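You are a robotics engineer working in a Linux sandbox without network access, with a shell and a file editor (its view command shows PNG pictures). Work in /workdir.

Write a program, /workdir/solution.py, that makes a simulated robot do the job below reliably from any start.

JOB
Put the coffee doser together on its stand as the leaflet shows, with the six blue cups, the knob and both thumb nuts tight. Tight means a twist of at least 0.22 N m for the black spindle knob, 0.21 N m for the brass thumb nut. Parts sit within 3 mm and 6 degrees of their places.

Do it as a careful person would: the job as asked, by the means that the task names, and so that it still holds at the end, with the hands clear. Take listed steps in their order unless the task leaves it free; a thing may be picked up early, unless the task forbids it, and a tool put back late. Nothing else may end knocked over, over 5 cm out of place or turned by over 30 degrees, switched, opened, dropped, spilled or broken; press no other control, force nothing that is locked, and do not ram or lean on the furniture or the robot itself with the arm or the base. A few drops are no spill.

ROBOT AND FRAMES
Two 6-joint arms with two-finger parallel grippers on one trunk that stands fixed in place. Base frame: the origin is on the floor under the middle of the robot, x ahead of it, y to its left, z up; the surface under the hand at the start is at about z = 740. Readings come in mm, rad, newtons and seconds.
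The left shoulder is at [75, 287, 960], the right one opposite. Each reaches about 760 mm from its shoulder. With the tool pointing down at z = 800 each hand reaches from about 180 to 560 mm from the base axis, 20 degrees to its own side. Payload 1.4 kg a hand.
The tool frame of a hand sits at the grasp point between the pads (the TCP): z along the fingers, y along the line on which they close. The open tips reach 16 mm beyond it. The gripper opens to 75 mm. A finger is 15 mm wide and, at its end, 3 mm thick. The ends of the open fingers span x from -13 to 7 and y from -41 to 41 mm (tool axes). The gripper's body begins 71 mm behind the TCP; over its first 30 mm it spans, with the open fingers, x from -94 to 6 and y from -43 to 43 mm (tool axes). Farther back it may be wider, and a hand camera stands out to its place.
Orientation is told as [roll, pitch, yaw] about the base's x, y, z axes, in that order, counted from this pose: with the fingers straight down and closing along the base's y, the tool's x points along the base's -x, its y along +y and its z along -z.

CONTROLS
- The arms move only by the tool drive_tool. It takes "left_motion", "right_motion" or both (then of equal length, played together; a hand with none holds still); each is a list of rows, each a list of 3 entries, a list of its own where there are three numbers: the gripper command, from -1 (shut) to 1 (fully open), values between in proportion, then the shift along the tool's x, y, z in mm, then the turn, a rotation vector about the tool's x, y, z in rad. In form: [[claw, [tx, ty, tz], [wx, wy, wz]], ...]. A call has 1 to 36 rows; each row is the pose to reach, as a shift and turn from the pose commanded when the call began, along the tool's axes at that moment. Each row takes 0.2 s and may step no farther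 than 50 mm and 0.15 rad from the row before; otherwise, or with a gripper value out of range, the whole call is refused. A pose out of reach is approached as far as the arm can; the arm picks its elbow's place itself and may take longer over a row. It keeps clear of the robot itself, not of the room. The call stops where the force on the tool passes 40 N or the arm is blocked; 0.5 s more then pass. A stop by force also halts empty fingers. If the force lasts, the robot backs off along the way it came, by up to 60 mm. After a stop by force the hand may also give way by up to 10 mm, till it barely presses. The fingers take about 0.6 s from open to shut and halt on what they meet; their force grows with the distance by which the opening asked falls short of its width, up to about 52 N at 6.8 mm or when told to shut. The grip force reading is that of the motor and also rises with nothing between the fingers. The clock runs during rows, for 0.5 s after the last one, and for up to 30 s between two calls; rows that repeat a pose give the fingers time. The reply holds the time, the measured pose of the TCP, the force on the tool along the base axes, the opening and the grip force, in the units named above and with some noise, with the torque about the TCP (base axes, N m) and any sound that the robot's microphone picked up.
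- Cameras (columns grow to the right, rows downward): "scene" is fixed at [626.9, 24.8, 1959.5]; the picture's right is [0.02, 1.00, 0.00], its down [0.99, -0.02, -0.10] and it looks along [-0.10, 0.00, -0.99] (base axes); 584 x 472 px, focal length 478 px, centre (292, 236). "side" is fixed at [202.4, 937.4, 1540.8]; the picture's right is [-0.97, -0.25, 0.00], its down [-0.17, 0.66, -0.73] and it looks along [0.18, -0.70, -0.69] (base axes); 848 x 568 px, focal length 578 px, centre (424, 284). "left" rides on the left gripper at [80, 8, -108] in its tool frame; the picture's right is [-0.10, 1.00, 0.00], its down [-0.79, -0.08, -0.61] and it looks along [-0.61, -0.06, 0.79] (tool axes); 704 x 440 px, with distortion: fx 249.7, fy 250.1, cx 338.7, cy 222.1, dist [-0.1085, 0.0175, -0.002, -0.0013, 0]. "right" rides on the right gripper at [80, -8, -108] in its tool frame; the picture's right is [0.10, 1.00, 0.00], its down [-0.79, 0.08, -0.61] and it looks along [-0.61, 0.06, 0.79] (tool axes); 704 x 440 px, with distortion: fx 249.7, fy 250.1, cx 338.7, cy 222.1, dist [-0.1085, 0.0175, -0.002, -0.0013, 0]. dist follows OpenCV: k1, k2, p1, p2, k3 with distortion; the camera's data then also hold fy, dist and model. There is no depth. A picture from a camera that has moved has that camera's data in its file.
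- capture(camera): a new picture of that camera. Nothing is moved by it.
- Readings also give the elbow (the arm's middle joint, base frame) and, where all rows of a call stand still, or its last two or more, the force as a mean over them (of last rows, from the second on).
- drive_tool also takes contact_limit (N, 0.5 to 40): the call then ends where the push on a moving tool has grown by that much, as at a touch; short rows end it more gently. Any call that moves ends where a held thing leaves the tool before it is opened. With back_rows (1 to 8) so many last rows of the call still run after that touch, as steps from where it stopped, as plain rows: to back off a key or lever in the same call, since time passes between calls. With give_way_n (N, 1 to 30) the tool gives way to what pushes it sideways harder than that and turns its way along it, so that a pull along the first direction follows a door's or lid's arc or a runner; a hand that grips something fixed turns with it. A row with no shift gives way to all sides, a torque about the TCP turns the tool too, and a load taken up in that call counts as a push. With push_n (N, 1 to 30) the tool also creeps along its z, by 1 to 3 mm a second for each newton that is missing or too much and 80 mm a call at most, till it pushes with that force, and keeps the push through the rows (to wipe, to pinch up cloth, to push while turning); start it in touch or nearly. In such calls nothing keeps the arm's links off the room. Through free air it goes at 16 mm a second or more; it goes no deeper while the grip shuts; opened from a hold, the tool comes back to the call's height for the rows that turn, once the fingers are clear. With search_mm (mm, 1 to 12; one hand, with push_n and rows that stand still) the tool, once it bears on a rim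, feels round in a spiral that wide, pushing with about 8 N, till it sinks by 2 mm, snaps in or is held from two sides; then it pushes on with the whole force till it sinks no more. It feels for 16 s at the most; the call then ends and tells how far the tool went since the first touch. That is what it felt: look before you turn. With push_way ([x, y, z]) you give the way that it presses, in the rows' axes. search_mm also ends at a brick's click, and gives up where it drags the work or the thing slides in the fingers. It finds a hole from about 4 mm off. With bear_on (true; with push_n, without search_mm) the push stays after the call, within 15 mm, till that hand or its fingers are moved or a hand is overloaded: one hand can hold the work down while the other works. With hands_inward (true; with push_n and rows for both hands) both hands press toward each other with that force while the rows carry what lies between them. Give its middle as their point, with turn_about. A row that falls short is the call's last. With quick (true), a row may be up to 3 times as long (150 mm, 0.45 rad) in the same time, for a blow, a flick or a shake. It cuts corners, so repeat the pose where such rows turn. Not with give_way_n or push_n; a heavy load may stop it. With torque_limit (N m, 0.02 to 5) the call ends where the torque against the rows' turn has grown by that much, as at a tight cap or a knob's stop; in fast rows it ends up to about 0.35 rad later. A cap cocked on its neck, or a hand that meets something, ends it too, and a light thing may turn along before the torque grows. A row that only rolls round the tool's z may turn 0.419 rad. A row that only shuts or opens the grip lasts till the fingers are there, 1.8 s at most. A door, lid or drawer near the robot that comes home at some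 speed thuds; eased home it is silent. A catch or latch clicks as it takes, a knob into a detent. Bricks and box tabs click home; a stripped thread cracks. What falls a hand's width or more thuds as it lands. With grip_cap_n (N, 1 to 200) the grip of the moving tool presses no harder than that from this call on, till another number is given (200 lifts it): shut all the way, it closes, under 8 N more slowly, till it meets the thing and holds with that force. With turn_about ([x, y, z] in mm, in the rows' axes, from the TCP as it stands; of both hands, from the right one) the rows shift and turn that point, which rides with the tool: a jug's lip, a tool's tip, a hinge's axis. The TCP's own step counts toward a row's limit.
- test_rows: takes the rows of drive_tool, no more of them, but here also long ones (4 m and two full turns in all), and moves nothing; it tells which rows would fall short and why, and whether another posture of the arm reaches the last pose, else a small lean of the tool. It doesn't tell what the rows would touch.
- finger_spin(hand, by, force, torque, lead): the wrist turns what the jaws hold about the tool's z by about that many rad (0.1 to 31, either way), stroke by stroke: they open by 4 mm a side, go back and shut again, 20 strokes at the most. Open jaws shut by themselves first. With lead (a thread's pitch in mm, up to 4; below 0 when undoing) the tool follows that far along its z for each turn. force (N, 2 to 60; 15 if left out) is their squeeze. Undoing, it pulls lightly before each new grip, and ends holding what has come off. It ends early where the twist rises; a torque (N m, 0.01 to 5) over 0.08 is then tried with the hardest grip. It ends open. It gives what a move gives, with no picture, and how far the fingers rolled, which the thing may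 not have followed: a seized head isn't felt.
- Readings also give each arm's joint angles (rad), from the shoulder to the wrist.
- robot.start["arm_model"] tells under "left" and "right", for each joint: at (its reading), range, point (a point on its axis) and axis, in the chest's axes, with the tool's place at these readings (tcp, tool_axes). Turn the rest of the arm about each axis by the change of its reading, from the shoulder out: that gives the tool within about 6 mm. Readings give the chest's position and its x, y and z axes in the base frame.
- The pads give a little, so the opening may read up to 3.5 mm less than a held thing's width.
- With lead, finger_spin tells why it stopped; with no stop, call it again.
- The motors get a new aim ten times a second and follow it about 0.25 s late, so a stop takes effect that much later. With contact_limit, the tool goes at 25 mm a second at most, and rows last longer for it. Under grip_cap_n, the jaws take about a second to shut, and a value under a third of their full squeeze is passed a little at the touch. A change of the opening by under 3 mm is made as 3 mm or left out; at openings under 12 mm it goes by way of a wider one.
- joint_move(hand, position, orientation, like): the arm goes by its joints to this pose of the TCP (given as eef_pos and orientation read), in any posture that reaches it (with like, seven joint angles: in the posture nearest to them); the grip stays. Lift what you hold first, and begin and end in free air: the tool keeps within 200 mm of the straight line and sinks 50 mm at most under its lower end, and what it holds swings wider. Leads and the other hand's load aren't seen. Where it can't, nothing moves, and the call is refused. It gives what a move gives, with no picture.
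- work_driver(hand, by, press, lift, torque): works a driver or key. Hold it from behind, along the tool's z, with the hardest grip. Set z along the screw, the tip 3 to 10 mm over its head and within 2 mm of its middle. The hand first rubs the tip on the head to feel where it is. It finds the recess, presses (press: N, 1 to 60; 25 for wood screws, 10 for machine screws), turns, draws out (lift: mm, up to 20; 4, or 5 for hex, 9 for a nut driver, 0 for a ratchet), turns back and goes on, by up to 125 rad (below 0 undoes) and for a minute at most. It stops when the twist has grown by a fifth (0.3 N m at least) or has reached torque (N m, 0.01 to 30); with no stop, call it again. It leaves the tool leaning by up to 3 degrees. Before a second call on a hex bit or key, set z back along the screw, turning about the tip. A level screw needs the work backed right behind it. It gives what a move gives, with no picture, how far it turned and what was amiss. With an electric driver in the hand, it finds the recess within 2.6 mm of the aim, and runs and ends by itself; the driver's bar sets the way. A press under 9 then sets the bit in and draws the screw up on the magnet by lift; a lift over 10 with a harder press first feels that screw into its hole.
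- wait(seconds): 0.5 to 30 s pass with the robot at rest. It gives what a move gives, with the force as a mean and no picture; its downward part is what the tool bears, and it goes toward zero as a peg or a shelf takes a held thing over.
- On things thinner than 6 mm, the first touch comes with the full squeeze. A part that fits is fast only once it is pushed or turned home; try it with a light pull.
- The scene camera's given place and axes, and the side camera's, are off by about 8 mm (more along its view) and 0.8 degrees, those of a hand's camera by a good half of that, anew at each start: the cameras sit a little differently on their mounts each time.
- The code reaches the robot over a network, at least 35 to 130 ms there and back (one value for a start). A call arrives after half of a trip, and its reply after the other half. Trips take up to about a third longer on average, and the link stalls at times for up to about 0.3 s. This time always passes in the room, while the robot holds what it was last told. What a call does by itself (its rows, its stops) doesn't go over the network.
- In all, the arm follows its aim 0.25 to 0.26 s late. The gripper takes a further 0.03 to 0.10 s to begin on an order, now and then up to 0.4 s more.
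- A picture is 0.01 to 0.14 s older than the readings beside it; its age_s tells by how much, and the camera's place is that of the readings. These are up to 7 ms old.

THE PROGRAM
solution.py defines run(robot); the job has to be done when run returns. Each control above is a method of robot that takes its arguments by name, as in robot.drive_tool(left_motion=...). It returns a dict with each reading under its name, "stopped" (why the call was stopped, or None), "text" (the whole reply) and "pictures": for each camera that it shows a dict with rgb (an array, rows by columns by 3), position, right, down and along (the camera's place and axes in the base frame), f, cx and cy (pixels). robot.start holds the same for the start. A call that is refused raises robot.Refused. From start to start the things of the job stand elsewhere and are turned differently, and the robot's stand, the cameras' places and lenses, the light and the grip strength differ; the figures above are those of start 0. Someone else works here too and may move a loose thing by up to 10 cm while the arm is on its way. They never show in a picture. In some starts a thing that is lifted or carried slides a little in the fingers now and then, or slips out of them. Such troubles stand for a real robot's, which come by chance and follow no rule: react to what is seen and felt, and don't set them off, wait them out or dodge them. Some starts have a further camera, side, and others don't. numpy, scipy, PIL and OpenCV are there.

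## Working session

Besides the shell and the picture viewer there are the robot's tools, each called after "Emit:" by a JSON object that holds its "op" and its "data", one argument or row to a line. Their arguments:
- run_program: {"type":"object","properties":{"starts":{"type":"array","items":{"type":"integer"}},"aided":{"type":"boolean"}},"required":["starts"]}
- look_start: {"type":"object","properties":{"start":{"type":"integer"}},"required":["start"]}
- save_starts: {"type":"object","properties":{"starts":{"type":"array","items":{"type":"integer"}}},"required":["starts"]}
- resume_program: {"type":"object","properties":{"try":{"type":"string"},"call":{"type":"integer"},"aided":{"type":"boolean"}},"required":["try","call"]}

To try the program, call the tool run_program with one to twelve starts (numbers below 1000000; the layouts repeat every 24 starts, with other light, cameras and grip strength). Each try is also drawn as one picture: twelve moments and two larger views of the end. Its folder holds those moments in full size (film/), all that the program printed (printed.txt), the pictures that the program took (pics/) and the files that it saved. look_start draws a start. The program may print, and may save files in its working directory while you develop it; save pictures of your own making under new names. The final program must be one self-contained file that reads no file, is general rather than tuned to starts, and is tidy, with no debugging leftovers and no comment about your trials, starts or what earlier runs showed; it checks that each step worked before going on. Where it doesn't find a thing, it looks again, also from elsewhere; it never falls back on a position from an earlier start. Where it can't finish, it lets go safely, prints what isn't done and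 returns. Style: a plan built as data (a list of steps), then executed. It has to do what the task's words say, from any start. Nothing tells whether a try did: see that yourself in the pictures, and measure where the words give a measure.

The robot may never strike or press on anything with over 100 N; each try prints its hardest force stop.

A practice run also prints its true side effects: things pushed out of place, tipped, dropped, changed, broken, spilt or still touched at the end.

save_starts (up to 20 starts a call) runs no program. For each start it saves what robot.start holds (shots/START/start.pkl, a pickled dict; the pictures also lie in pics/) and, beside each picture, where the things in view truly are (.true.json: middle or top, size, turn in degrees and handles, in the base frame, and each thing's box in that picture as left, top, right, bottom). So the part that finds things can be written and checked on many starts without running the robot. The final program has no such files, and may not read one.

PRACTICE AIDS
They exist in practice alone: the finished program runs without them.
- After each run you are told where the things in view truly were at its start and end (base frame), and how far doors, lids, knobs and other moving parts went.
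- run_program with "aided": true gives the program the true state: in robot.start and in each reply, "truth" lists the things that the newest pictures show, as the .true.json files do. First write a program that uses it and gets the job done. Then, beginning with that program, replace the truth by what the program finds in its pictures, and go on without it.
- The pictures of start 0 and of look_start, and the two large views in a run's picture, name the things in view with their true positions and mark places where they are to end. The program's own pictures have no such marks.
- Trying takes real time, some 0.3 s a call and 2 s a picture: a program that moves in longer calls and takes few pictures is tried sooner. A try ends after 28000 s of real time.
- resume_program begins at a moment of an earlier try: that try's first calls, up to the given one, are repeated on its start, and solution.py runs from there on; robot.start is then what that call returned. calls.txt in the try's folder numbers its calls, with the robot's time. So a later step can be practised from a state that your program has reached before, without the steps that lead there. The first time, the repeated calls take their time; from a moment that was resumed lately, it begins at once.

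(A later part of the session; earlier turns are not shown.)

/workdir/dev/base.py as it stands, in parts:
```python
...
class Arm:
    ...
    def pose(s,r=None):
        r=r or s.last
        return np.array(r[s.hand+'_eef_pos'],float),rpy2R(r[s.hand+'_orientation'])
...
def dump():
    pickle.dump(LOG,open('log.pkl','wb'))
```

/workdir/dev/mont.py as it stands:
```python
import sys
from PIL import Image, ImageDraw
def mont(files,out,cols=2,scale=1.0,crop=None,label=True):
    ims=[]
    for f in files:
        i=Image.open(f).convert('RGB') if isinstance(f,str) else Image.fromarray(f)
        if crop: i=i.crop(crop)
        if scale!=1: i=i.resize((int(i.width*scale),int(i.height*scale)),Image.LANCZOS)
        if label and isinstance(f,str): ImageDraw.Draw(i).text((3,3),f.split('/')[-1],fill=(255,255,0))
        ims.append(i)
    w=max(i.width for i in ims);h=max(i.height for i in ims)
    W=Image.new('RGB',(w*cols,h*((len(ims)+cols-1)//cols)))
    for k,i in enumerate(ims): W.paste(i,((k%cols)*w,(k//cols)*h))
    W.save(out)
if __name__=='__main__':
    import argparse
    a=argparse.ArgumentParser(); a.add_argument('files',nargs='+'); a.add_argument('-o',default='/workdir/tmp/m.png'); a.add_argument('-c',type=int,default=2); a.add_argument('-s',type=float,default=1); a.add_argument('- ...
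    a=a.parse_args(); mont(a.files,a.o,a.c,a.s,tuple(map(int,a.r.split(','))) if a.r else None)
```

View /workdir/tmp/m2.png

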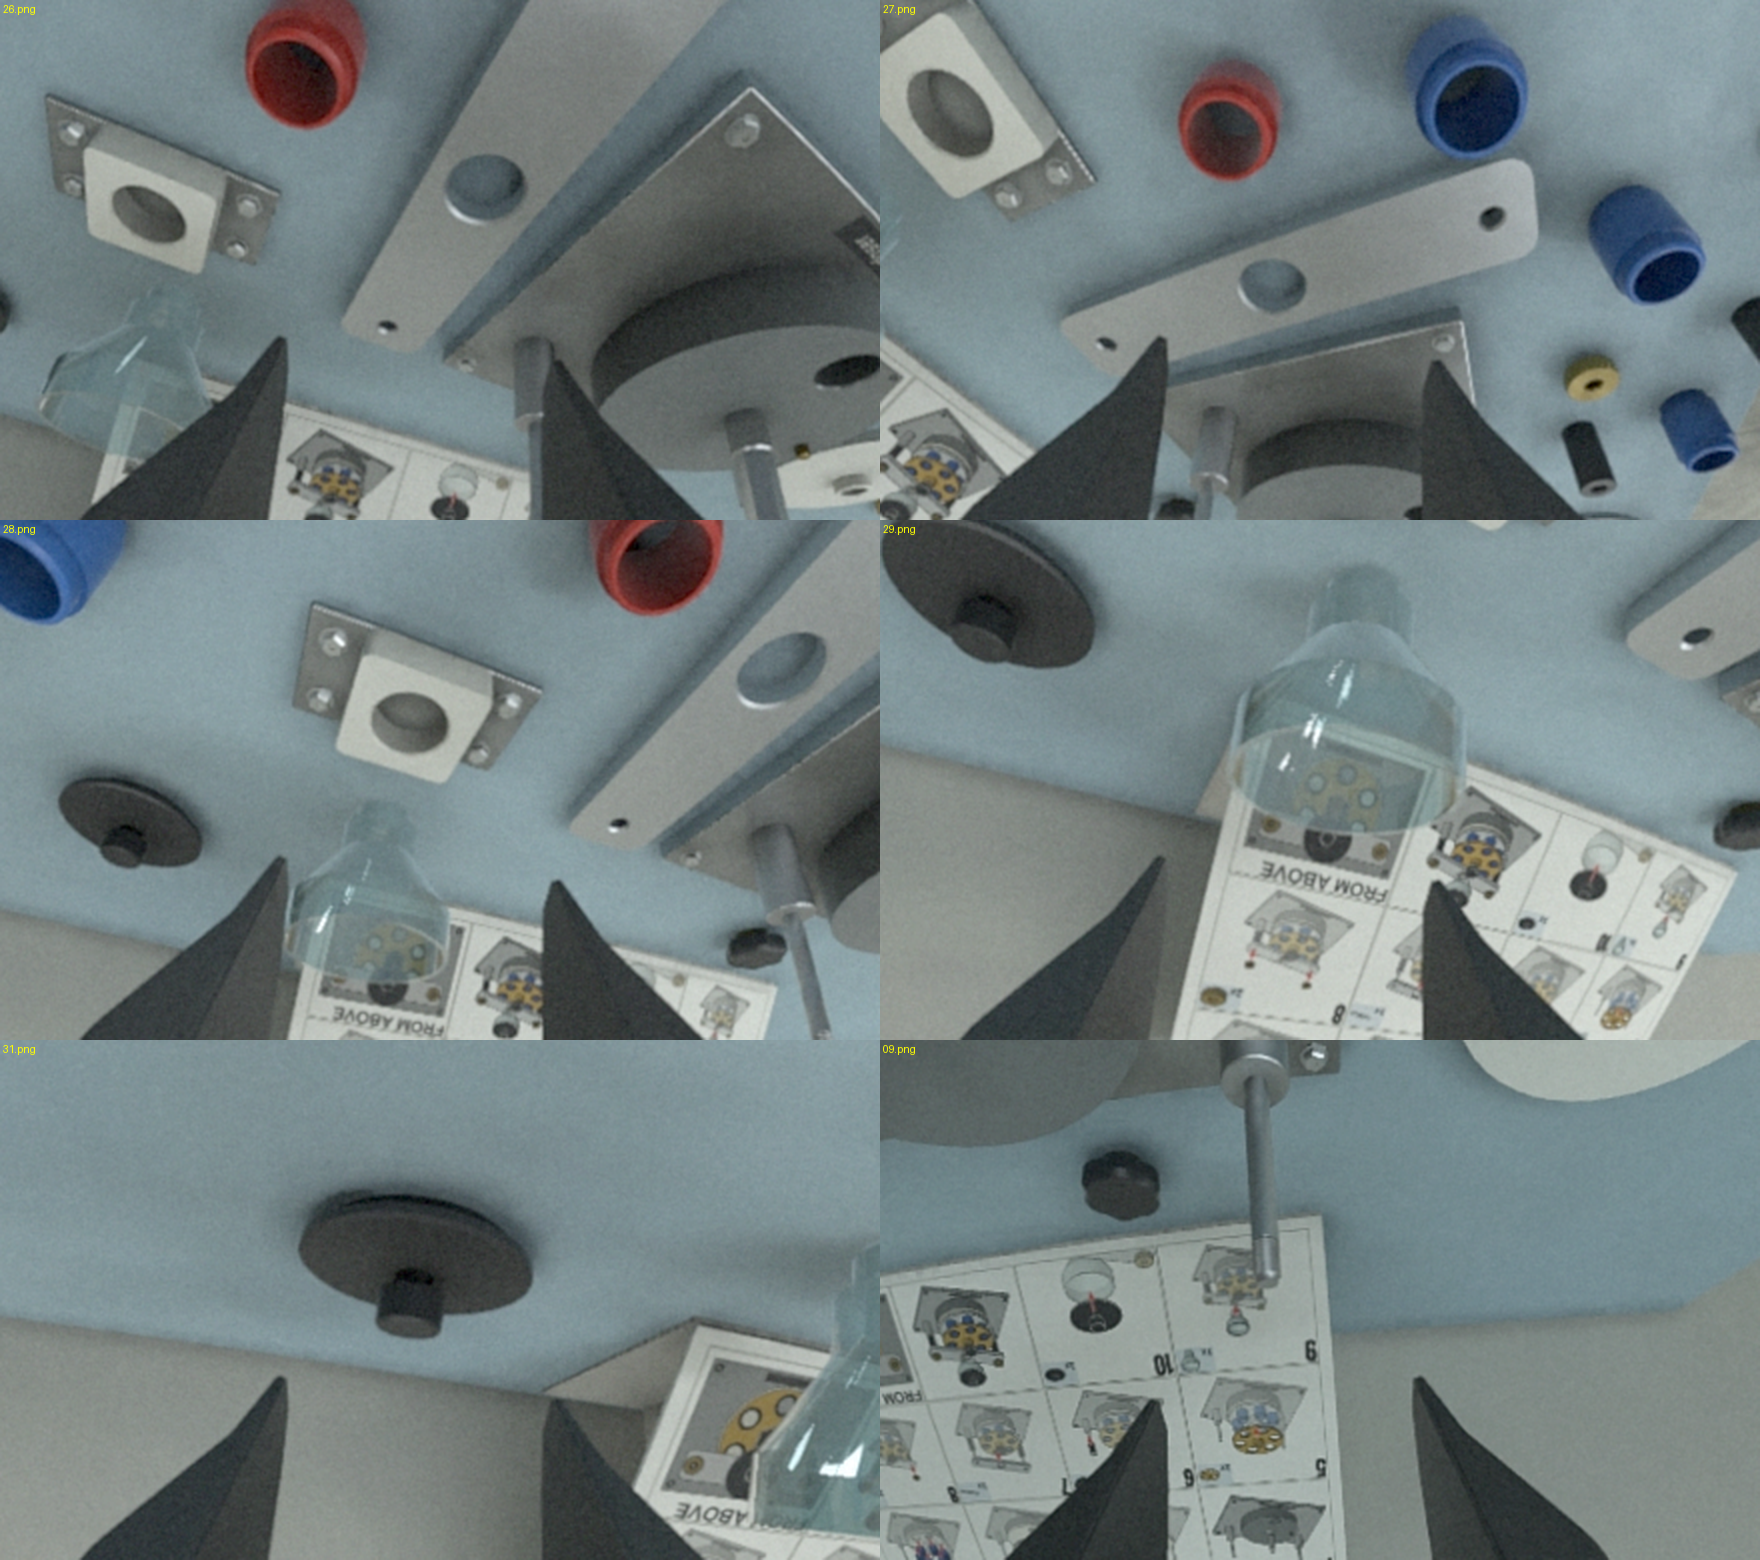

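```bash
cd /workdir; cat > dev/vis.py <<'EOF'
import numpy as np, cv2
from scipy.spatial.transform import Rotation as Rot


def unit(v):
    v = np.asarray(v, float)
    return v / (np.linalg.norm(v, axis=-1, keepdims=True) + 1e-12)


def expm(w):
    return cv2.Rodrigues(np.asarray(w, float))[0]


def logm(R):
    return Rot.from_matrix(R).as_rotvec()


def frame(p=(0, 0, 0), R=None):
    T = np.eye(4)
    T[:3, 3] = p
    if R is not None:
        T[:3, :3] = R
    return T


def flat(x, y, z, yaw=0.0):
    return frame((x, y, z), expm([0, 0, yaw]))


def inv(T):
    return frame(-T[:3, :3].T @ T[:3, 3], T[:3, :3].T)


def apply(T, P):
    return np.asarray(P, float) @ T[:3, :3].T + T[:3, 3]


def segment(a, b, gap):
    a, b = np.asarray(a, float), np.asarray(b, float)
    n = max(2, int(np.linalg.norm(b - a) / gap + 0.37))
    u = (np.arange(n)[:, None] + 0.5) / n
    return a + u * (b - a), np.tile(unit(b - a), (n, 1))


class Round:
    """A cylinder or cone along z, perhaps with through holes; `show` names its visible edges: top, bottom, sides."""

    def __init__(self, z0, z1, r0, r1=None, at=(0, 0), holes=(), show='tbs'):
        self.z0, self.z1, self.r0, self.r1 = z0, z1, r0, r0 if r1 is None else r1
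        self.at, self.holes, self.show = np.array(at, float), holes, show

    def edges(self, eye, gap):
        out = []
        for key, z, r in (('b', self.z0, self.r0), ('t', self.z1, self.r1)):
            if key in self.show:
                n = max(12, int(2 * np.pi * r / gap + 0.37))
                a = np.arange(n) * 2 * np.pi / n
                c, s = np.cos(a), np.sin(a)
                out.append((np.c_[self.at[0] + r * c, self.at[1] + r * s, np.full(n, z)], np.c_[-s, c, 0 * a]))
        if 's' in self.show:
            d = eye[:2] - self.at
            k = (self.r0 + (self.r1 - self.r0) * (eye[2] - self.z0) / (self.z1 - self.z0)) / (np.hypot(*d) + 1e-9)
            if abs(k) < 1:
                for a in np.arctan2(d[1], d[0]) + np.arccos(k) * np.array([1, -1]):
                    u = np.array([np.cos(a), np.sin(a)])
                    out.append(segment([*(self.at + self.r0 * u), self.z0], [*(self.at + self.r1 * u), self.z1], gap))
        for hole in self.holes:
            out += hole.edges(eye, gap)
        return out

    def span(self, P, D, lo, hi, shrink):
        k = (self.r1 - self.r0) / (self.z1 - self.z0)
        r, dr = self.r0 + k * (P[:, 2] - self.z0) - shrink, k * D[:, 2]
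        p, d = P[:, :2] - self.at, D[:, :2]
        a = np.maximum((d * d).sum(1) - dr * dr, 1e-6)
        b, c = (p * d).sum(1) - r * dr, (p * p).sum(1) - r * r
        disc = b * b - a * c
        root = np.sqrt(np.maximum(disc, 0))
        return np.maximum(lo, (-b - root) / a), np.where(disc > 0, np.minimum(hi, (-b + root) / a), -1)

    def holds(self, P, grow):
        return np.hypot(*(P[:, :2] - self.at).T) < max(self.r0, self.r1) + grow

    def blocks(self, P, D, shrink=0.3):
        dz = np.where(np.abs(D[:, 2]) < 1e-9, 1e-9, D[:, 2])
        t0, t1 = (self.z0 + shrink - P[:, 2]) / dz, (self.z1 - shrink - P[:, 2]) / dz
        lo, hi = self.span(P, D, np.maximum(np.minimum(t0, t1), 0), np.minimum(np.maximum(t0, t1), 1), shrink)
        hit = lo < hi
        if self.holes and hit.any():
            i = np.flatnonzero(hit)
            A, B = P[i] + lo[i, None] * D[i], P[i] + hi[i, None] * D[i]
            for hole in self.holes:
                hit[i[hole.holds(A, shrink) & hole.holds(B, shrink)]] = False
        return hit


class Prism(Round):
    """A convex outline (counter-clockwise) raised along z."""

    def __init__(self, z0, z1, corners, holes=(), show='tbs'):
        self.z0, self.z1, self.corners, self.holes, self.show = z0, z1, np.array(corners, float), holes, show
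        e = unit(np.roll(self.corners, -1, 0) - self.corners)
        self.normals = np.c_[e[:, 1], -e[:, 0]]
        self.offsets = (self.normals * self.corners).sum(1)

    def edges(self, eye, gap):
        out = []
        for a, b in zip(self.corners, np.roll(self.corners, -1, 0)):
            out += [segment([*a, z], [*b, z], gap) for key, z in (('b', self.z0), ('t', self.z1)) if key in self.show]
            if 's' in self.show:
                out.append(segment([*a, self.z0], [*a, self.z1], gap))
        for hole in self.holes:
            out += hole.edges(eye, gap)
        return out

    def span(self, P, D, lo, hi, shrink):
        return clip(P[:, :2] @ self.normals.T - self.offsets + shrink, D[:, :2] @ self.normals.T, lo, hi)

    def holds(self, P, grow):
        return (P[:, :2] @ self.normals.T - self.offsets).max(1) < grow


def clip(dist, rate, lo, hi):
    """The part of each ray that lies behind all the given planes."""
    rate = np.where(np.abs(rate) < 1e-9, 1e-9, rate)
    t = -dist / rate
    return np.maximum(lo, np.where(rate < 0, t, -np.inf).max(1)), np.minimum(hi, np.where(rate > 0, t, np.inf).min(1))


def ring(r, n=6, turn=0.0):
    a = turn + np.arange(n) * 2 * np.pi / n
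    return r * np.c_[np.cos(a), np.sin(a)]


def box(x0, x1, y0, y1):
    return [(x0, y0), (x1, y0), (x1, y1), (x0, y1)]


def outline(shape, eye, gap):
    parts = [e for solid in shape for e in solid.edges(eye, gap)]
    return np.vstack([p for p, _ in parts]), np.vstack([t for _, t in parts])


def hidden(shape, P, eye):
    D = eye - P
    hit = np.zeros(len(P), bool)
    for solid in shape:
        hit |= solid.blocks(P, D)
    return hit


class View:
    """One picture with its lens."""

    def __init__(self, pic):
        self.rgb = np.asarray(pic['rgb'])
        self.h, self.w = self.rgb.shape[:2]
        self.f = np.array([pic['f'], pic.get('fy', pic['f'])], float)
        self.c = np.array([pic['cx'], pic['cy']], float) + CENTRE
        self.dist = np.array(pic.get('dist', np.zeros(5)), float)
        axes = np.array([pic['right'], pic['down'], pic['along']], float).T
        self.given = frame(pic['position'], Rot.from_matrix(axes).as_matrix())
        self.pose = self.given.copy()
        self.img = cv2.GaussianBlur(np.log(self.rgb.astype(np.float32) + 14), (0, 0), 0.6)
        self.gx = cv2.Sobel(self.img, cv2.CV_32F, 1, 0, scale=1 / 8)
        self.gy = cv2.Sobel(self.img, cv2.CV_32F, 0, 1, scale=1 / 8)
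        self.noise = float(np.median(np.sqrt((self.gx[::3, ::3] ** 2).mean(2))))

    def project(self, P):
        """Pixels of points in the camera's frame."""
        z = np.maximum(P[..., 2], 1e-3)
        x, y = np.clip(P[..., 0] / z, -2.6, 2.6), np.clip(P[..., 1] / z, -2.6, 2.6)
        k1, k2, p1, p2, k3 = self.dist
        r2 = x * x + y * y
        k = 1 + r2 * (k1 + r2 * (k2 + r2 * k3))
        u = x * k + 2 * p1 * x * y + p2 * (r2 + 2 * x * x)
        v = y * k + p1 * (r2 + 2 * y * y) + 2 * p2 * x * y
        return np.stack([u, v], -1) * self.f + self.c

    def inside(self, uv, border=4):
        return (uv[..., 0] > border) & (uv[..., 0] < self.w - border) & (uv[..., 1] > border) & (uv[..., 1] < self.h - border)

    def sample(self, img, uv):
        uv = uv.astype(np.float32)
        return cv2.remap(img, uv[..., 0], uv[..., 1], cv2.INTER_LINEAR, borderMode=cv2.BORDER_REPLICATE)

    def profiles(self, uv, normal, offsets):
        """Strength of the edge across each normal, at the given offsets along it."""
        tangent = np.c_[-normal[:, 1], normal[:, 0]]
        at = uv[:, None] + offsets[None, :, None] * normal[:, None]
        across = along = 0
        for s in (-1.3, 0, 1.3):
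            gx, gy = self.sample(self.gx, at + s * tangent[:, None]), self.sample(self.gy, at + s * tangent[:, None])
            across = across + gx * normal[:, None, :1] + gy * normal[:, None, 1:]
            along = along + gx * tangent[:, None, :1] + gy * tangent[:, None, 1:]
        return np.sqrt((across ** 2).mean(2)) / 3, np.sqrt((along ** 2).mean(2)) / 3


CENTRE = 0.0
EOF
cat > dev/shapes.py <<'EOF'
from vis import *
DIM=dict(
 bx0=-93.,bx1=93.,by=126.,bh=10.,dr=76.,dh=40.,ox=-50.,orad=14.,pinx=0.,piny=62.,pinr=3.,pinh=46.,
 s1r=8.,s1h=62.,hexr=8.,hexh=110.,hext=0.,thr=5.,thh=126.,postx=50.,posty=97.,pfr=10.,pfh=60.,prr=4.,prh=130.,
 lx0=-88.,lx1=-76.,ly=48.,
 plr=78.,plh=8.,plhr=12.,plhh=22.,plb=8.5,plo=14.,plox=50.,plpy=62.,plpr=4.,
 ror=74.,roh=6.,rohr=17.,rohh=36.,rohex=9.,roc=50.,rocr=15.,
 gor=74.,goh=6.,gohr=14.,gohh=24.,gohex=9.,goc=50.,gocr=15.,
 cur=16.5,cus=14.5,cuh0=7.,cuh1=37.,cuh=44.,cub=12.5,
 spr=11.,sph=45.,spb=4.5, nur=14.,nuh=15.,nuh0=6.,nur0=9.,nub=4.,
 brl=114.,brw=23.,brh=12.,brc=14.,brp=97.,brpr=4.5,
 lir=42.,lih0=5.,lih1=10.,lir0=37.,likr=12.,lih=31.,
 hor=40.5,hoh=84.,hoh2=62.,hoh1=25.,hor1=17.,hor0=13.5,hoh0=18.,
 knr=20.,knh=22.,knh0=9.,knr0=10.)
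def shapes(d):
    g=type('D',(),d)
    S={}
    S['stand']=[Prism(0,g.bh,box(g.bx0,g.bx1,-g.by,g.by)),Prism(g.bh-.5,g.bh+.3,box(g.lx0,g.lx1,-g.ly,g.ly),show='t'),
        Round(g.bh,g.dh,g.dr,holes=[Round(g.bh,g.dh,g.orad,at=(g.ox,0),show='t')]),Round(g.dh,g.pinh,g.pinr,at=(g.pinx,g.piny),show='ts'),
        Round(g.dh,g.s1h,g.s1r,show='ts'),Prism(g.s1h,g.hexh,ring(g.hexr,6,g.hext),show='ts'),Round(g.hexh,g.thh,g.thr,show='ts')]
    for s in(1,-1): S['stand']+=[Round(g.bh,g.pfh,g.pfr,at=(g.postx,s*g.posty)),Round(g.pfh,g.prh,g.prr,at=(g.postx,s*g.posty),show='ts')]
    bore=[Round(0,g.plhh,g.plb,show='t')]
    S['plate']=[Round(0,g.plh,g.plr,holes=[Round(0,g.plh,g.plo,at=(-g.plox,0),show='tb'),Round(0,g.plh,g.plpr,at=(0,g.plpy),show='t')]),Round(g.plh,g.plhh,g.plhr,holes=bore)]
    S['rotor']=[Round(0,g.roh,g.ror,holes=[Round(0,g.roh,g.rocr,at=c,show='tb') for c in ring(g.roc)]),Round(g.roh,g.rohh,g.rohr,holes=[Prism(0,g.rohh,ring(g.rohex),show='t')])]
    S['disc']=[Round(0,g.goh,g.gor,holes=[Round(0,g.goh,g.gocr,at=c,show='tb') for c in ring(g.goc)]),Round(g.goh,g.gohh,g.gohr,holes=[Prism(0,g.gohh,ring(g.gohex),show='t')])]
    S['cup']=[Round(0,g.cuh0,g.cus,show='bs'),Round(g.cuh0,g.cuh1,g.cur),Round(g.cuh1,g.cuh,g.cus,holes=[Round(0,g.cuh,g.cub,show='t')],show='ts')]
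    S['spacer']=[Round(0,g.sph,g.spr,holes=[Round(0,g.sph,g.spb,show='t')])]
    S['nut']=[Round(0,g.nuh0,g.nur0,show='bs'),Round(g.nuh0,g.nuh,g.nur,holes=[Round(0,g.nuh,g.nub,show='t')])]
    c=5
    S['bridge']=[Prism(0,g.brh,[(-g.brl+c,-g.brw),(g.brl-c,-g.brw),(g.brl,-g.brw+c),(g.brl,g.brw-c),(g.brl-c,g.brw),(-g.brl+c,g.brw),(-g.brl,g.brw-c),(-g.brl,-g.brw+c)],show='tb',
        holes=[Round(0,g.brh,g.brc,show='tb')]+[Round(0,g.brh,g.brpr,at=(s*g.brp,0),show='t') for s in(1,-1)])]
    S['lid']=[Round(0,g.lih0,g.lir0,show='bs'),Round(g.lih0,g.lih1,g.lir),Round(g.lih1,g.lih,g.likr,show='ts')]
    S['hopper']=[Round(0,g.hoh0,g.hor0,show='bs'),Round(g.hoh1,g.hoh2,g.hor1,g.hor,show='s'),Round(g.hoh2,g.hoh,g.hor)]
    S['knob']=[Round(0,g.knh0,g.knr0,show='bs'),Round(g.knh0,g.knh,g.knr)]
    return S
EOF
cat > dev/ba.py <<'EOF'
import sys,pickle,json
sys.path.insert(0,'/workdir/dev')
from shapes import *
import vis
NAMES={'white wear plate':'plate','cup rotor':'rotor','blue dosing cup':'cup','gold top disc':'disc','black spacer':'spacer','hopper bridge':'bridge','clear hopper':'hopper','hopper lid':'lid','black spindle knob':'knob','brass thumb nut':'nut'}
def gripmask(v):
    g=cv2.cvtColor(v.rgb,cv2.COLOR_RGB2GRAY)
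    return g
def model_points(v,objs,S,gap=3.0,mask=None):
    out=[]
    eye=v.pose[:3,3]
    for k,(n,T) in enumerate(objs):
        e=apply(inv(T),eye)
        P,Tn=outline(S[n],e,gap)
        W=apply(T,P); Pc=apply(inv(v.pose),W); uv=v.project(Pc)
        ok=v.inside(uv,6)&(Pc[:,2]>20)&(np.hypot(Pc[:,0],Pc[:,1])<2*Pc[:,2])
        if not ok.any(): continue
        for m,(n2,T2) in enumerate(objs):
            if n2=='hopper': continue
            i=np.flatnonzero(ok); ok[i[hidden(S[n2],apply(inv(T2),W[i]),apply(inv(T2),eye))]]=False
        if mask is not None:
            i=np.flatnonzero(ok); ok[i[mask[uv[i,1].astype(int),uv[i,0].astype(int)]>0]]=False
        i=np.flatnonzero(ok)
        if len(i)==0: continue
        t=unit(v.project(apply(inv(v.pose)@T,P[i]+0.1*Tn[i]))-uv[i])
        out.append(dict(k=k,i=i,P=P[i],W=W[i],uv=uv[i],n=np.c_[-t[:,1],t[:,0]],eye=e))
    return out
def draw(v,uv,scale=2,crop=None,col=(255,255,0)):
    im=(255*(v.rgb/255.)**0.7).astype(np.uint8)
    im=cv2.resize(im,None,fx=scale,fy=scale,interpolation=cv2.INTER_CUBIC)
    for p in uv:
        q=np.round((p+0.5)*scale-0.5).astype(int)
        if 0<=q[0]<im.shape[1]-1 and 0<=q[1]<im.shape[0]-1: im[q[1]:q[1]+(2 if scale>2 else 1)+0,q[0]:q[0]+2]=col
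    if crop: im=im[crop[1]*scale:crop[3]*scale,crop[0]*scale:crop[2]*scale]
    return np.ascontiguousarray(im)
def match(v,uv,n,rng,sigma):
    offs=np.arange(-rng,rng+.01,0.5)
    g,h=v.profiles(uv,n,offs)
    s=np.maximum(g-h,0); s=s/(s+6*v.noise)
    pk=np.zeros_like(g,bool); pk[:,1:-1]=(g[:,1:-1]>=g[:,:-2])&(g[:,1:-1]>g[:,2:])
    sub=np.zeros_like(g); den=g[:,:-2]-2*g[:,1:-1]+g[:,2:]; sub[:,1:-1]=np.clip(0.25*(g[:,:-2]-g[:,2:])/np.minimum(den,-1e-9),-.25,.25)
    o=offs+sub
    w=pk*s**2*np.exp(-o**2/2/sigma**2)
    W=w.sum(1); return (w*o).sum(1)/(W+1e-9),W/(W+0.12)
def twist(T,x): return frame(T[:3,3]+x[:3],expm(x[3:])@T[:3,:3])
def fitcam(v,objs,S,mask,sig=(6,4,3,2,1.5,1,1),use=None):
    for s in sig:
        m=[a for a in model_points(v,objs,S,3.0,mask) if use is None or objs[a['k']][0] in use]
        if not m: return 0
        W=np.vstack([a['W'] for a in m]);uv=np.vstack([a['uv'] for a in m]);n=np.vstack([a['n'] for a in m])
        r,w=match(v,uv,n,np.ceil(2.5*s),s)
        J=np.array([((v.project(apply(inv(twist(v.pose,e)),W))-uv)*n).sum(1)/1e-4 for e in np.eye(6)*1e-4]).T
        x=np.linalg.solve((J.T*w)@J+np.diag([.05]*3+[500]*3)*s*s,(J.T*w)@r)
        v.pose=twist(v.pose,x*(1.5 if s>2 else 1))
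    return w.mean()
def coarse(v,objs,S,mask,use=None,rng=0.11):
    m=[a for a in model_points(v,objs,S,5.0,mask) if use is None or objs[a['k']][0] in use]
    W=np.vstack([a['W'] for a in m]);n=np.vstack([a['n'] for a in m])
    gx=cv2.GaussianBlur(v.gx,(0,0),1);gy=cv2.GaussianBlur(v.gy,(0,0),1)
    maps=[]
    for k in range(8):
        c,s=np.cos(k*np.pi/8),np.sin(k*np.pi/8)
        e=np.maximum(np.sqrt(((gx*c+gy*s)**2).mean(2))-np.sqrt(((-gx*s+gy*c)**2).mean(2)),0); e=e/(e+4*v.noise)
        e=cv2.GaussianBlur(e,(0,0),1.5); maps.append(e-cv2.blur(e,(21,21)))
    maps=np.array(maps); b=np.round(np.arctan2(n[:,1],n[:,0])/(np.pi/8)).astype(int)%8
    best=(-1,None)
    from scipy.optimize import minimize
    def sc(x):
        uv=v.project(apply(inv(twist(v.pose,x)),W)); ok=v.inside(uv); u=np.round(uv[ok]).astype(int)
        return maps[b[ok],u[:,1],u[:,0]].sum()
    rs=np.random.RandomState(0)
    X=np.c_[rs.randn(3000,3)*5,rs.randn(3000,3)*0.035]
    for it in range(5):
        s=np.array([sc(x) for x in X]); top=X[np.argsort(-s)[:20]]
        X=np.vstack([top,np.repeat(top,25,0)+np.c_[rs.randn(500,3)*4,rs.randn(500,3)*0.015]*0.7**it])
    v.pose=twist(v.pose,top[0]); return s.max()/len(W)
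EOF
cat > tmp/b1.py <<'EOF'
import sys;sys.path.insert(0,'dev')
from ba import *
from mont import mont
np.set_printoptions(precision=2,suppress=True,linewidth=170)
L=pickle.load(open('runs/004_start0/log.pkl','rb'))
th=json.load(open('shots/0/pics/000_scene.true.json'))['things']
objs=[(NAMES[t['name']],flat(*t['centre'][:2],740,np.radians(t['yaw']+(90 if 'plate' in t['name'] else 0)))) for t in th]
objs.append(('stand',flat(503,160,740,0)))
masks={}
for h in('left','right'):
    a=np.array([l['pic']['rgb'].mean(2) for l in L if l['cam']==h]); m=(np.percentile(a,80,axis=0)<48).astype(np.uint8)
    m=cv2.morphologyEx(m,cv2.MORPH_CLOSE,np.ones((9,9)));masks[h]=cv2.dilate(m,np.ones((9,9)))
masks['scene']=None
S=shapes(DIM)
V=[View(l['pic']) for l in L]
ims=[]
v=V[-1]
coarse(v,objs,S,None,use=('plate','rotor','disc','cup','bridge','spacer'));print(fitcam(v,objs,S,None,use=('plate','rotor','disc','cup','bridge','spacer','lid')))
cv2.imwrite('tmp/m.png',draw(v,np.vstack([a['uv'] for a in model_points(v,objs,S,4)]),5,(255,130,540,315))[...,::-1])
pickle.dump((objs,masks),open('tmp/objs.pkl','wb'))
EOF
python3 tmp/b1.py
```

```text
0.662226203847073
```

View /workdir/tmp/m.png

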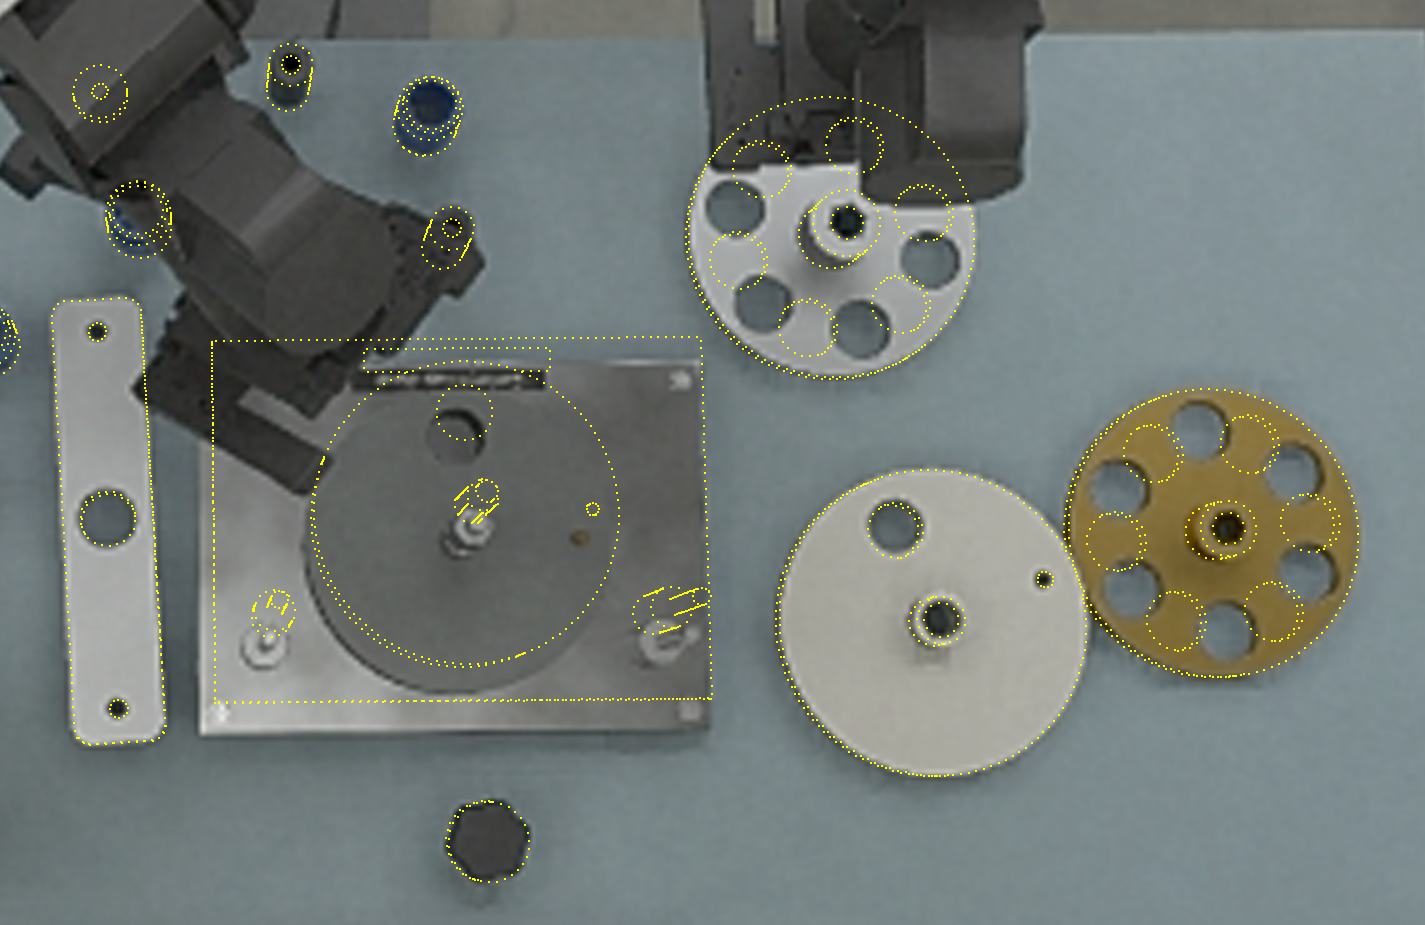

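```bash
cd /workdir; cat >> dev/ba.py <<'EOF'
def bundle(V,objs,dim,masks,free,iters=6,sig=1.5,fixobj=(),verbose=True,posprior=0.3,objs0=None):
    """V: list of (view,cam). optimises cams, object x,y,yaw and dims"""
    objs0=objs0 or [(n,T.copy()) for n,T in objs]
    for it in range(iters):
        S=shapes(dim); nd=len(free); no=len(objs); N=nd+3*no+6*len(V)
        Sd=[]
        for k in free:
            d=dict(dim); d[k]+=1e-4; Sd.append(shapes(d))
        Hs=np.zeros((N,N)); b=np.zeros(N); tot=[]
        for vi,(v,c) in enumerate(V):
            Ci=inv(v.pose)
            for a in model_points(v,objs,S,2.5,masks[c]):
                n_,T=objs[a['k']]; uv,n=a['uv'],a['n']
                r,w=match(v,uv,n,np.ceil(2.5*sig),sig)
                cols=[];J=[]
                def dd(W,Cinv=Ci): return ((v.project(apply(Cinv,W))-uv)*n).sum(1)/1e-4
                for j,k in enumerate(free):
                    if not owner(k,n_): continue
                    P=outline(Sd[j][n_],a['eye'],2.5)[0]
                    if len(P)<=a['i'].max() or np.abs(P[a['i']]-a['P']).max()>0.05: continue
                    cols.append(j);J.append(dd(apply(T,P[a['i']])))
                for j,e in enumerate(np.eye(6)[[0,1,5]]*1e-4): cols.append(nd+3*a['k']+j);J.append(dd(apply(twist(T,e),a['P'])))
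                for j,e in enumerate(np.eye(6)*1e-4): cols.append(nd+3*no+6*vi+j);J.append(dd(a['W'],inv(twist(v.pose,e))))
                J=np.array(J); Hs[np.ix_(cols,cols)]+=(J*w)@J.T; b[cols]+=(J*w)@r; tot.append(np.c_[r,w])
        reg=np.r_[np.full(nd,2.0),np.tile([1,1,1e4],no),np.tile([.05]*3+[500]*3,len(V))]
        for k,(n_,T) in enumerate(objs):
            if n_!='stand':
                for j in(0,1): Hs[nd+3*k+j,nd+3*k+j]+=30/posprior**2; b[nd+3*k+j]+=30/posprior**2*(objs0[k][1][j,3]-T[j,3])
        x=np.linalg.solve(Hs+np.diag(reg),b)*1.5
        for j,k in enumerate(free): dim[k]+=x[j]*(0.1 if k=='hext' else 1)
        for k,(n_,T) in enumerate(objs): e=x[nd+3*k:nd+3*k+3]; objs[k]=(n_,twist(T,np.array([e[0],e[1],0,0,0,e[2]])))
        for vi,(v,c) in enumerate(V): v.pose=twist(v.pose,x[nd+3*no+6*vi:][:6])
        tot=np.vstack(tot)
        if verbose: print(it,'rms %.3f w %.3f'%(np.sqrt((tot[:,0]**2*tot[:,1]).sum()/tot[:,1].sum()),tot[:,1].mean()))
def owner(k,n):
    pre={'plate':'pl','rotor':'ro','disc':'go','cup':'cu','spacer':'sp','nut':'nu','bridge':'br','lid':'li','hopper':'ho','knob':'kn'}
    return k[:2]==pre[n] if n in pre else k[:2] not in pre.values()
EOF
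cat > tmp/b2.py <<'EOF'
import sys;sys.path.insert(0,'dev')
from ba import *
from mont import mont
np.set_printoptions(precision=2,suppress=True,linewidth=170)
L=pickle.load(open('runs/004_start0/log.pkl','rb'))
objs,masks=pickle.load(open('tmp/objs.pkl','rb'))
objs=[(n,T@flat(0,0,0,np.pi/2) if n in('rotor','disc') else T) for n,T in objs]
objs[-1]=('stand',flat(517,155,740,0))
DIM.update(bx0=-93,bx1=96,by=129,postx=57,piny=61,ox=-52,plox=52,roc=52,goc=52,rohr=16.)
S=shapes(DIM)
V=[]
for i,l in enumerate(L):
    if i in (1,2,3,4,34,31,30,9): continue
    v=View(l['pic']); v.id=i
    c=coarse(v,objs,S,masks[l['cam']]); w=fitcam(v,objs,S,masks[l['cam']])
    print(i,'%.2f %.2f'%(c,w),v.pose[:3,3]-v.given[:3,3],np.degrees(logm(v.pose[:3,:3]@v.given[:3,:3].T)))
    V.append((v,l['cam']))
pickle.dump(([(v.id,v.pose) for v,c in V],objs,DIM),open('tmp/ba.pkl','wb'))
mont([draw(v,np.vstack([a['uv'] for a in model_points(v,objs,S,3,masks[c])]),2,(130,0,570,300)) for v,c in V if v.id in(6,8,10,12)],'tmp/m.png')
EOF
time python3 tmp/b2.py
```

```text
0 0.21 0.65 [-6.73 -2.08 -0.67] [ 0.15 -3.18  0.69]
5 0.18 0.55 [-5.9  -2.59 -1.94] [ 0.31 -3.09  0.63]
6 0.19 0.59 [-8.06 -3.11 -3.34] [ 0.56 -3.45  0.54]
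7 0.16 0.53 [-6.67 -1.4  -0.35] [-0.18 -3.16  1.12]
8 0.15 0.53 [-8.01 -1.78 -0.65] [-0.42 -3.36  1.2 ]
10 0.17 0.53 [-3.89  2.56  2.84] [ 0.53 -2.92  1.12]
11 0.19 0.52 [-2.55  2.45  4.44] [ 0.62 -2.91  1.05]
12 0.17 0.58 [-8.98 -3.71 -3.24] [ 0.1  -3.68  0.58]
13 0.23 0.66 [-8.57 -2.28 -5.03] [ 0.62 -3.71  0.19]
14 0.18 0.60 [-7.36  1.31 -4.55] [ 1.55 -3.34  0.22]
15 0.15 0.59 [-7.24  1.16 -2.46] [ 1.57 -3.03  0.3 ]
16 0.15 0.61 [-7.14  1.66  0.74] [ 1.17 -2.86  0.89]
17 0.19 0.60 [-5.77  0.98 -0.01] [ 1.33 -2.36  0.87]
18 0.17 0.56 [-6.25 -0.    3.08] [ 1.08 -2.18  0.97]
19 0.25 0.71 [-6.54  1.24 -1.02] [ 1.73 -2.03  0.62]
20 0.23 0.66 [-6.36  0.3   1.93] [ 1.44 -1.8   1.08]
21 0.19 0.63 [-7.45 -0.75 -4.41] [ 0.23 -3.57  0.52]
22 0.18 0.62 [-6.46 -1.21 -0.66] [-0.64 -3.12  0.92]
23 0.24 0.66 [-7.21  0.64 -3.19] [ 1.32 -3.37  0.38]
24 0.16 0.56 [ 7.24 -7.97  0.06] [-1.76  1.99  4.17]
25 0.16 0.50 [ 5.81 -8.86 -1.3 ] [-3.49  1.92  3.36]
26 0.13 0.56 [ 8.59 -8.23 -3.09] [-3.28  0.8   3.68]
27 0.15 0.54 [12.25 -0.05 -0.79] [-2.42  0.62  4.24]
28 0.13 0.49 [ 6.06 -4.75 -2.47] [-3.16  1.59  3.94]
29 0.15 0.48 [ 5.33 -3.7  -3.29] [-3.84  1.12  2.91]
32 0.19 0.64 [11.39 -5.96 -0.09] [-2.81  1.07  4.04]
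33 0.16 0.58 [14.3  -6.51 -2.92] [-3.85 -0.52  3.15]
real	0m34.885s
user	0m34.560s
sys	0m0.716s
```

View /workdir/tmp/m.png

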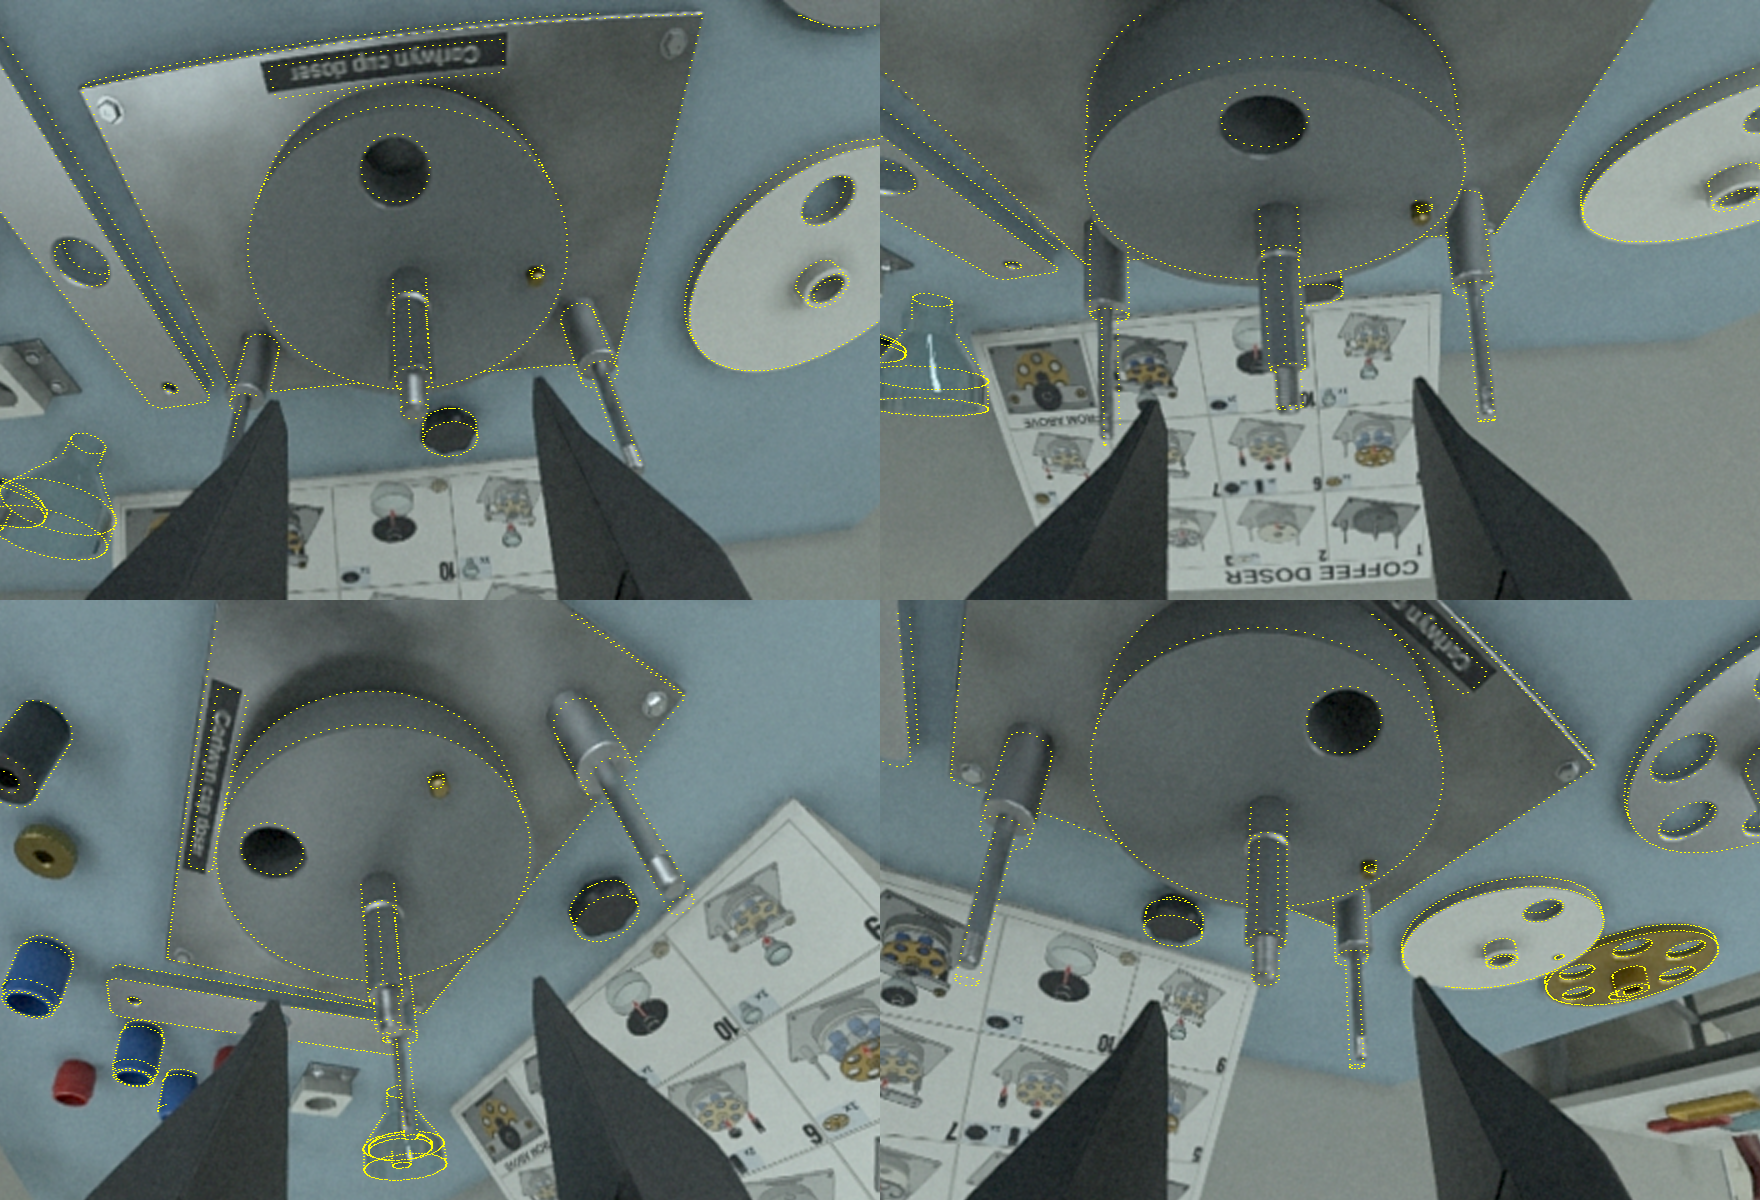

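```bash
cd /workdir; cat > tmp/b3.py <<'EOF'
import sys;sys.path.insert(0,'dev')
from ba import *
from mont import mont
np.set_printoptions(precision=2,suppress=True,linewidth=170)
L=pickle.load(open('runs/004_start0/log.pkl','rb'))
_,masks=pickle.load(open('tmp/objs.pkl','rb'))
poses,objs,dim=pickle.load(open('tmp/ba.pkl','rb'))
V=[]
for i,T in poses:
    v=View(L[i]['pic']);v.id=i;v.pose=T;V.append((v,L[i]['cam']))
for i in (9,30,31):
    v=View(L[i]['pic']);v.id=i;u=[a for a,c in V if a.id==(8 if i==9 else 29)][0];v.pose=v.given@inv(u.given)@u.pose;V.append((v,L[i]['cam']))
dim.update(lx0=-91,lx1=-79,ly=50,pfh=56,prh=127,dh=41)
objs.insert(0,('nut',flat(360,91,740)))
free=[k for k in dim if k not in('plr','ror','gor','plhh','rohh','gohh','cuh','sph','brl','brh','lih','hoh','knh','nuh')]
objs0=[(n,T.copy()) for n,T in objs]
objs0[0]=objs[0]
for s,it in((2.5,4),(1.5,4),(1.0,4)):
    bundle(V,objs,dim,masks,free,it,s,objs0=objs0,posprior=0.5); objs0[0]=objs[0]
print({k:round(float(v),2) for k,v in dim.items()})
for n,T in objs: print(n,T[:2,3],round(np.degrees(np.arctan2(T[1,0],T[0,0])),1),end=';')
pickle.dump(([(v.id,v.pose) for v,c in V],objs,dim),open('tmp/ba2.pkl','wb'))
S=shapes(dim)
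def D(i,c,s=4):
    v,cam=[a for a in V if a[0].id==i][0]
    return draw(v,np.vstack([a['uv'] for a in model_points(v,objs,S,2.5,masks[cam])]),s,c)
mont([D(8,(210,70,450,230)),D(10,(280,20,520,200)),D(22,(170,20,410,180)),D(25,(330,40,570,200)),D(29,(130,20,440,180),3),D(31,(230,60,400,180),5)],'tmp/m.png')
EOF
time python3 tmp/b3.py
```

```text
0 rms 1.124 w 0.739
1 rms 0.877 w 0.756
2 rms 0.845 w 0.758
3 rms 0.835 w 0.758
0 rms 0.641 w 0.712
1 rms 0.600 w 0.715
2 rms 0.596 w 0.716
3 rms 0.597 w 0.715
0 rms 0.526 w 0.677
1 rms 0.516 w 0.677
2 rms 0.514 w 0.677
3 rms 0.513 w 0.677
{'bx0': -93.8, 'bx1': 94.76, 'by': 129.52, 'bh': 11.69, 'dr': 75.88, 'dh': 45.04, 'ox': -52.45, 'orad': 13.61, 'pinx': -0.02, 'piny': 60.06, 'pinr': 3.65, 'pinh': 45.42, 's1r': 9.59, 's1h': 65.42, 'hexr': 10.09, 'hexh': 111.69, 'hext': 0.03, 'thr': 4.49, 'thh': 129.19, 'postx': 51.99, 'posty': 97.01, 'pfr': 10.72, 'pfh': 57.78, 'prr': 3.66, 'prh': 127.71, 'lx0': -91.53, 'lx1': -79.57, 'ly': 49.78, 'plr': 78.0, 'plh': 9.81, 'plhr': 9.83, 'plhh': 22.0, 'plb': 9.61, 'plo': 13.73, 'plox': 52.49, 'plpy': 60.15, 'plpr': 4.05, 'ror': 74.0, 'roh': 7.6, 'rohr': 18.88, 'rohh': 36.0, 'rohex': 9.19, 'roc': 52.05, 'rocr': 15.29, 'gor': 74.0, 'goh': 6.84, 'gohr': 15.67, 'gohh': 24.0, 'gohex': 9.04, 'goc': 52.15, 'gocr': 15.27, 'cur': 15.24, 'cus': 11.78, 'cuh0': 2.68, 'cuh1': 42.0, 'cuh': 44.0, 'cub': 11.78, 'spr': 10.49, 'sph': 45.0, 'spb': 4.19, 'nur': 13.77, 'nuh': 15.0, 'nuh0': 5.58, 'nur0': 10.11, 'nub': 4.11, 'brl': 114.0, 'brw': 23.17, 'brh': 12.0, 'brc': 14.97, 'brp': 96.79, 'brpr': 4.11, 'lir': 41.5, 'lih0': 6.4, 'lih1': 10.01, 'lir0': 33.09, 'likr': 11.08, 'lih': 31.0, 'hor': 39.15, 'hoh': 84.0, 'hoh2': 63.01, 'hoh1': 27.98, 'hor1': 12.51, 'hor0': 12.98, 'hoh0': 18.0, 'knr': 19.08, 'knh': 22.0, 'knh0':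 8.24, 'knr0': 10.47}
nut [359.45  91.43] 0.0;plate [557.92 400.12] 20.1;rotor [356.59 356.13] 14.2;cup [296.31 145.82] -45.0;cup [ 548.48 -259.83] 94.0;cup [ 446.96 -152.8 ] 161.0;cup [349.27  -2.79] -54.0;cup [411.34 -82.13] 4.0;cup [ 438.9  -345.92] 157.0;disc [513.11 546.25] 4.8;spacer [359.87 155.13] 34.0;spacer [274.84  75.15] -4.0;bridge [502.08 -20.32] 2.7;hopper [ 659.63 -123.53] -93.0;lid [ 724.89 -262.34] -141.0;knob [666.67 170.02] -48.0;nut [279.2  -23.02] 128.0;stand [517.89 155.11] -0.1;
real	0m43.454s
user	1m13.282s
sys	0m0.295s
```

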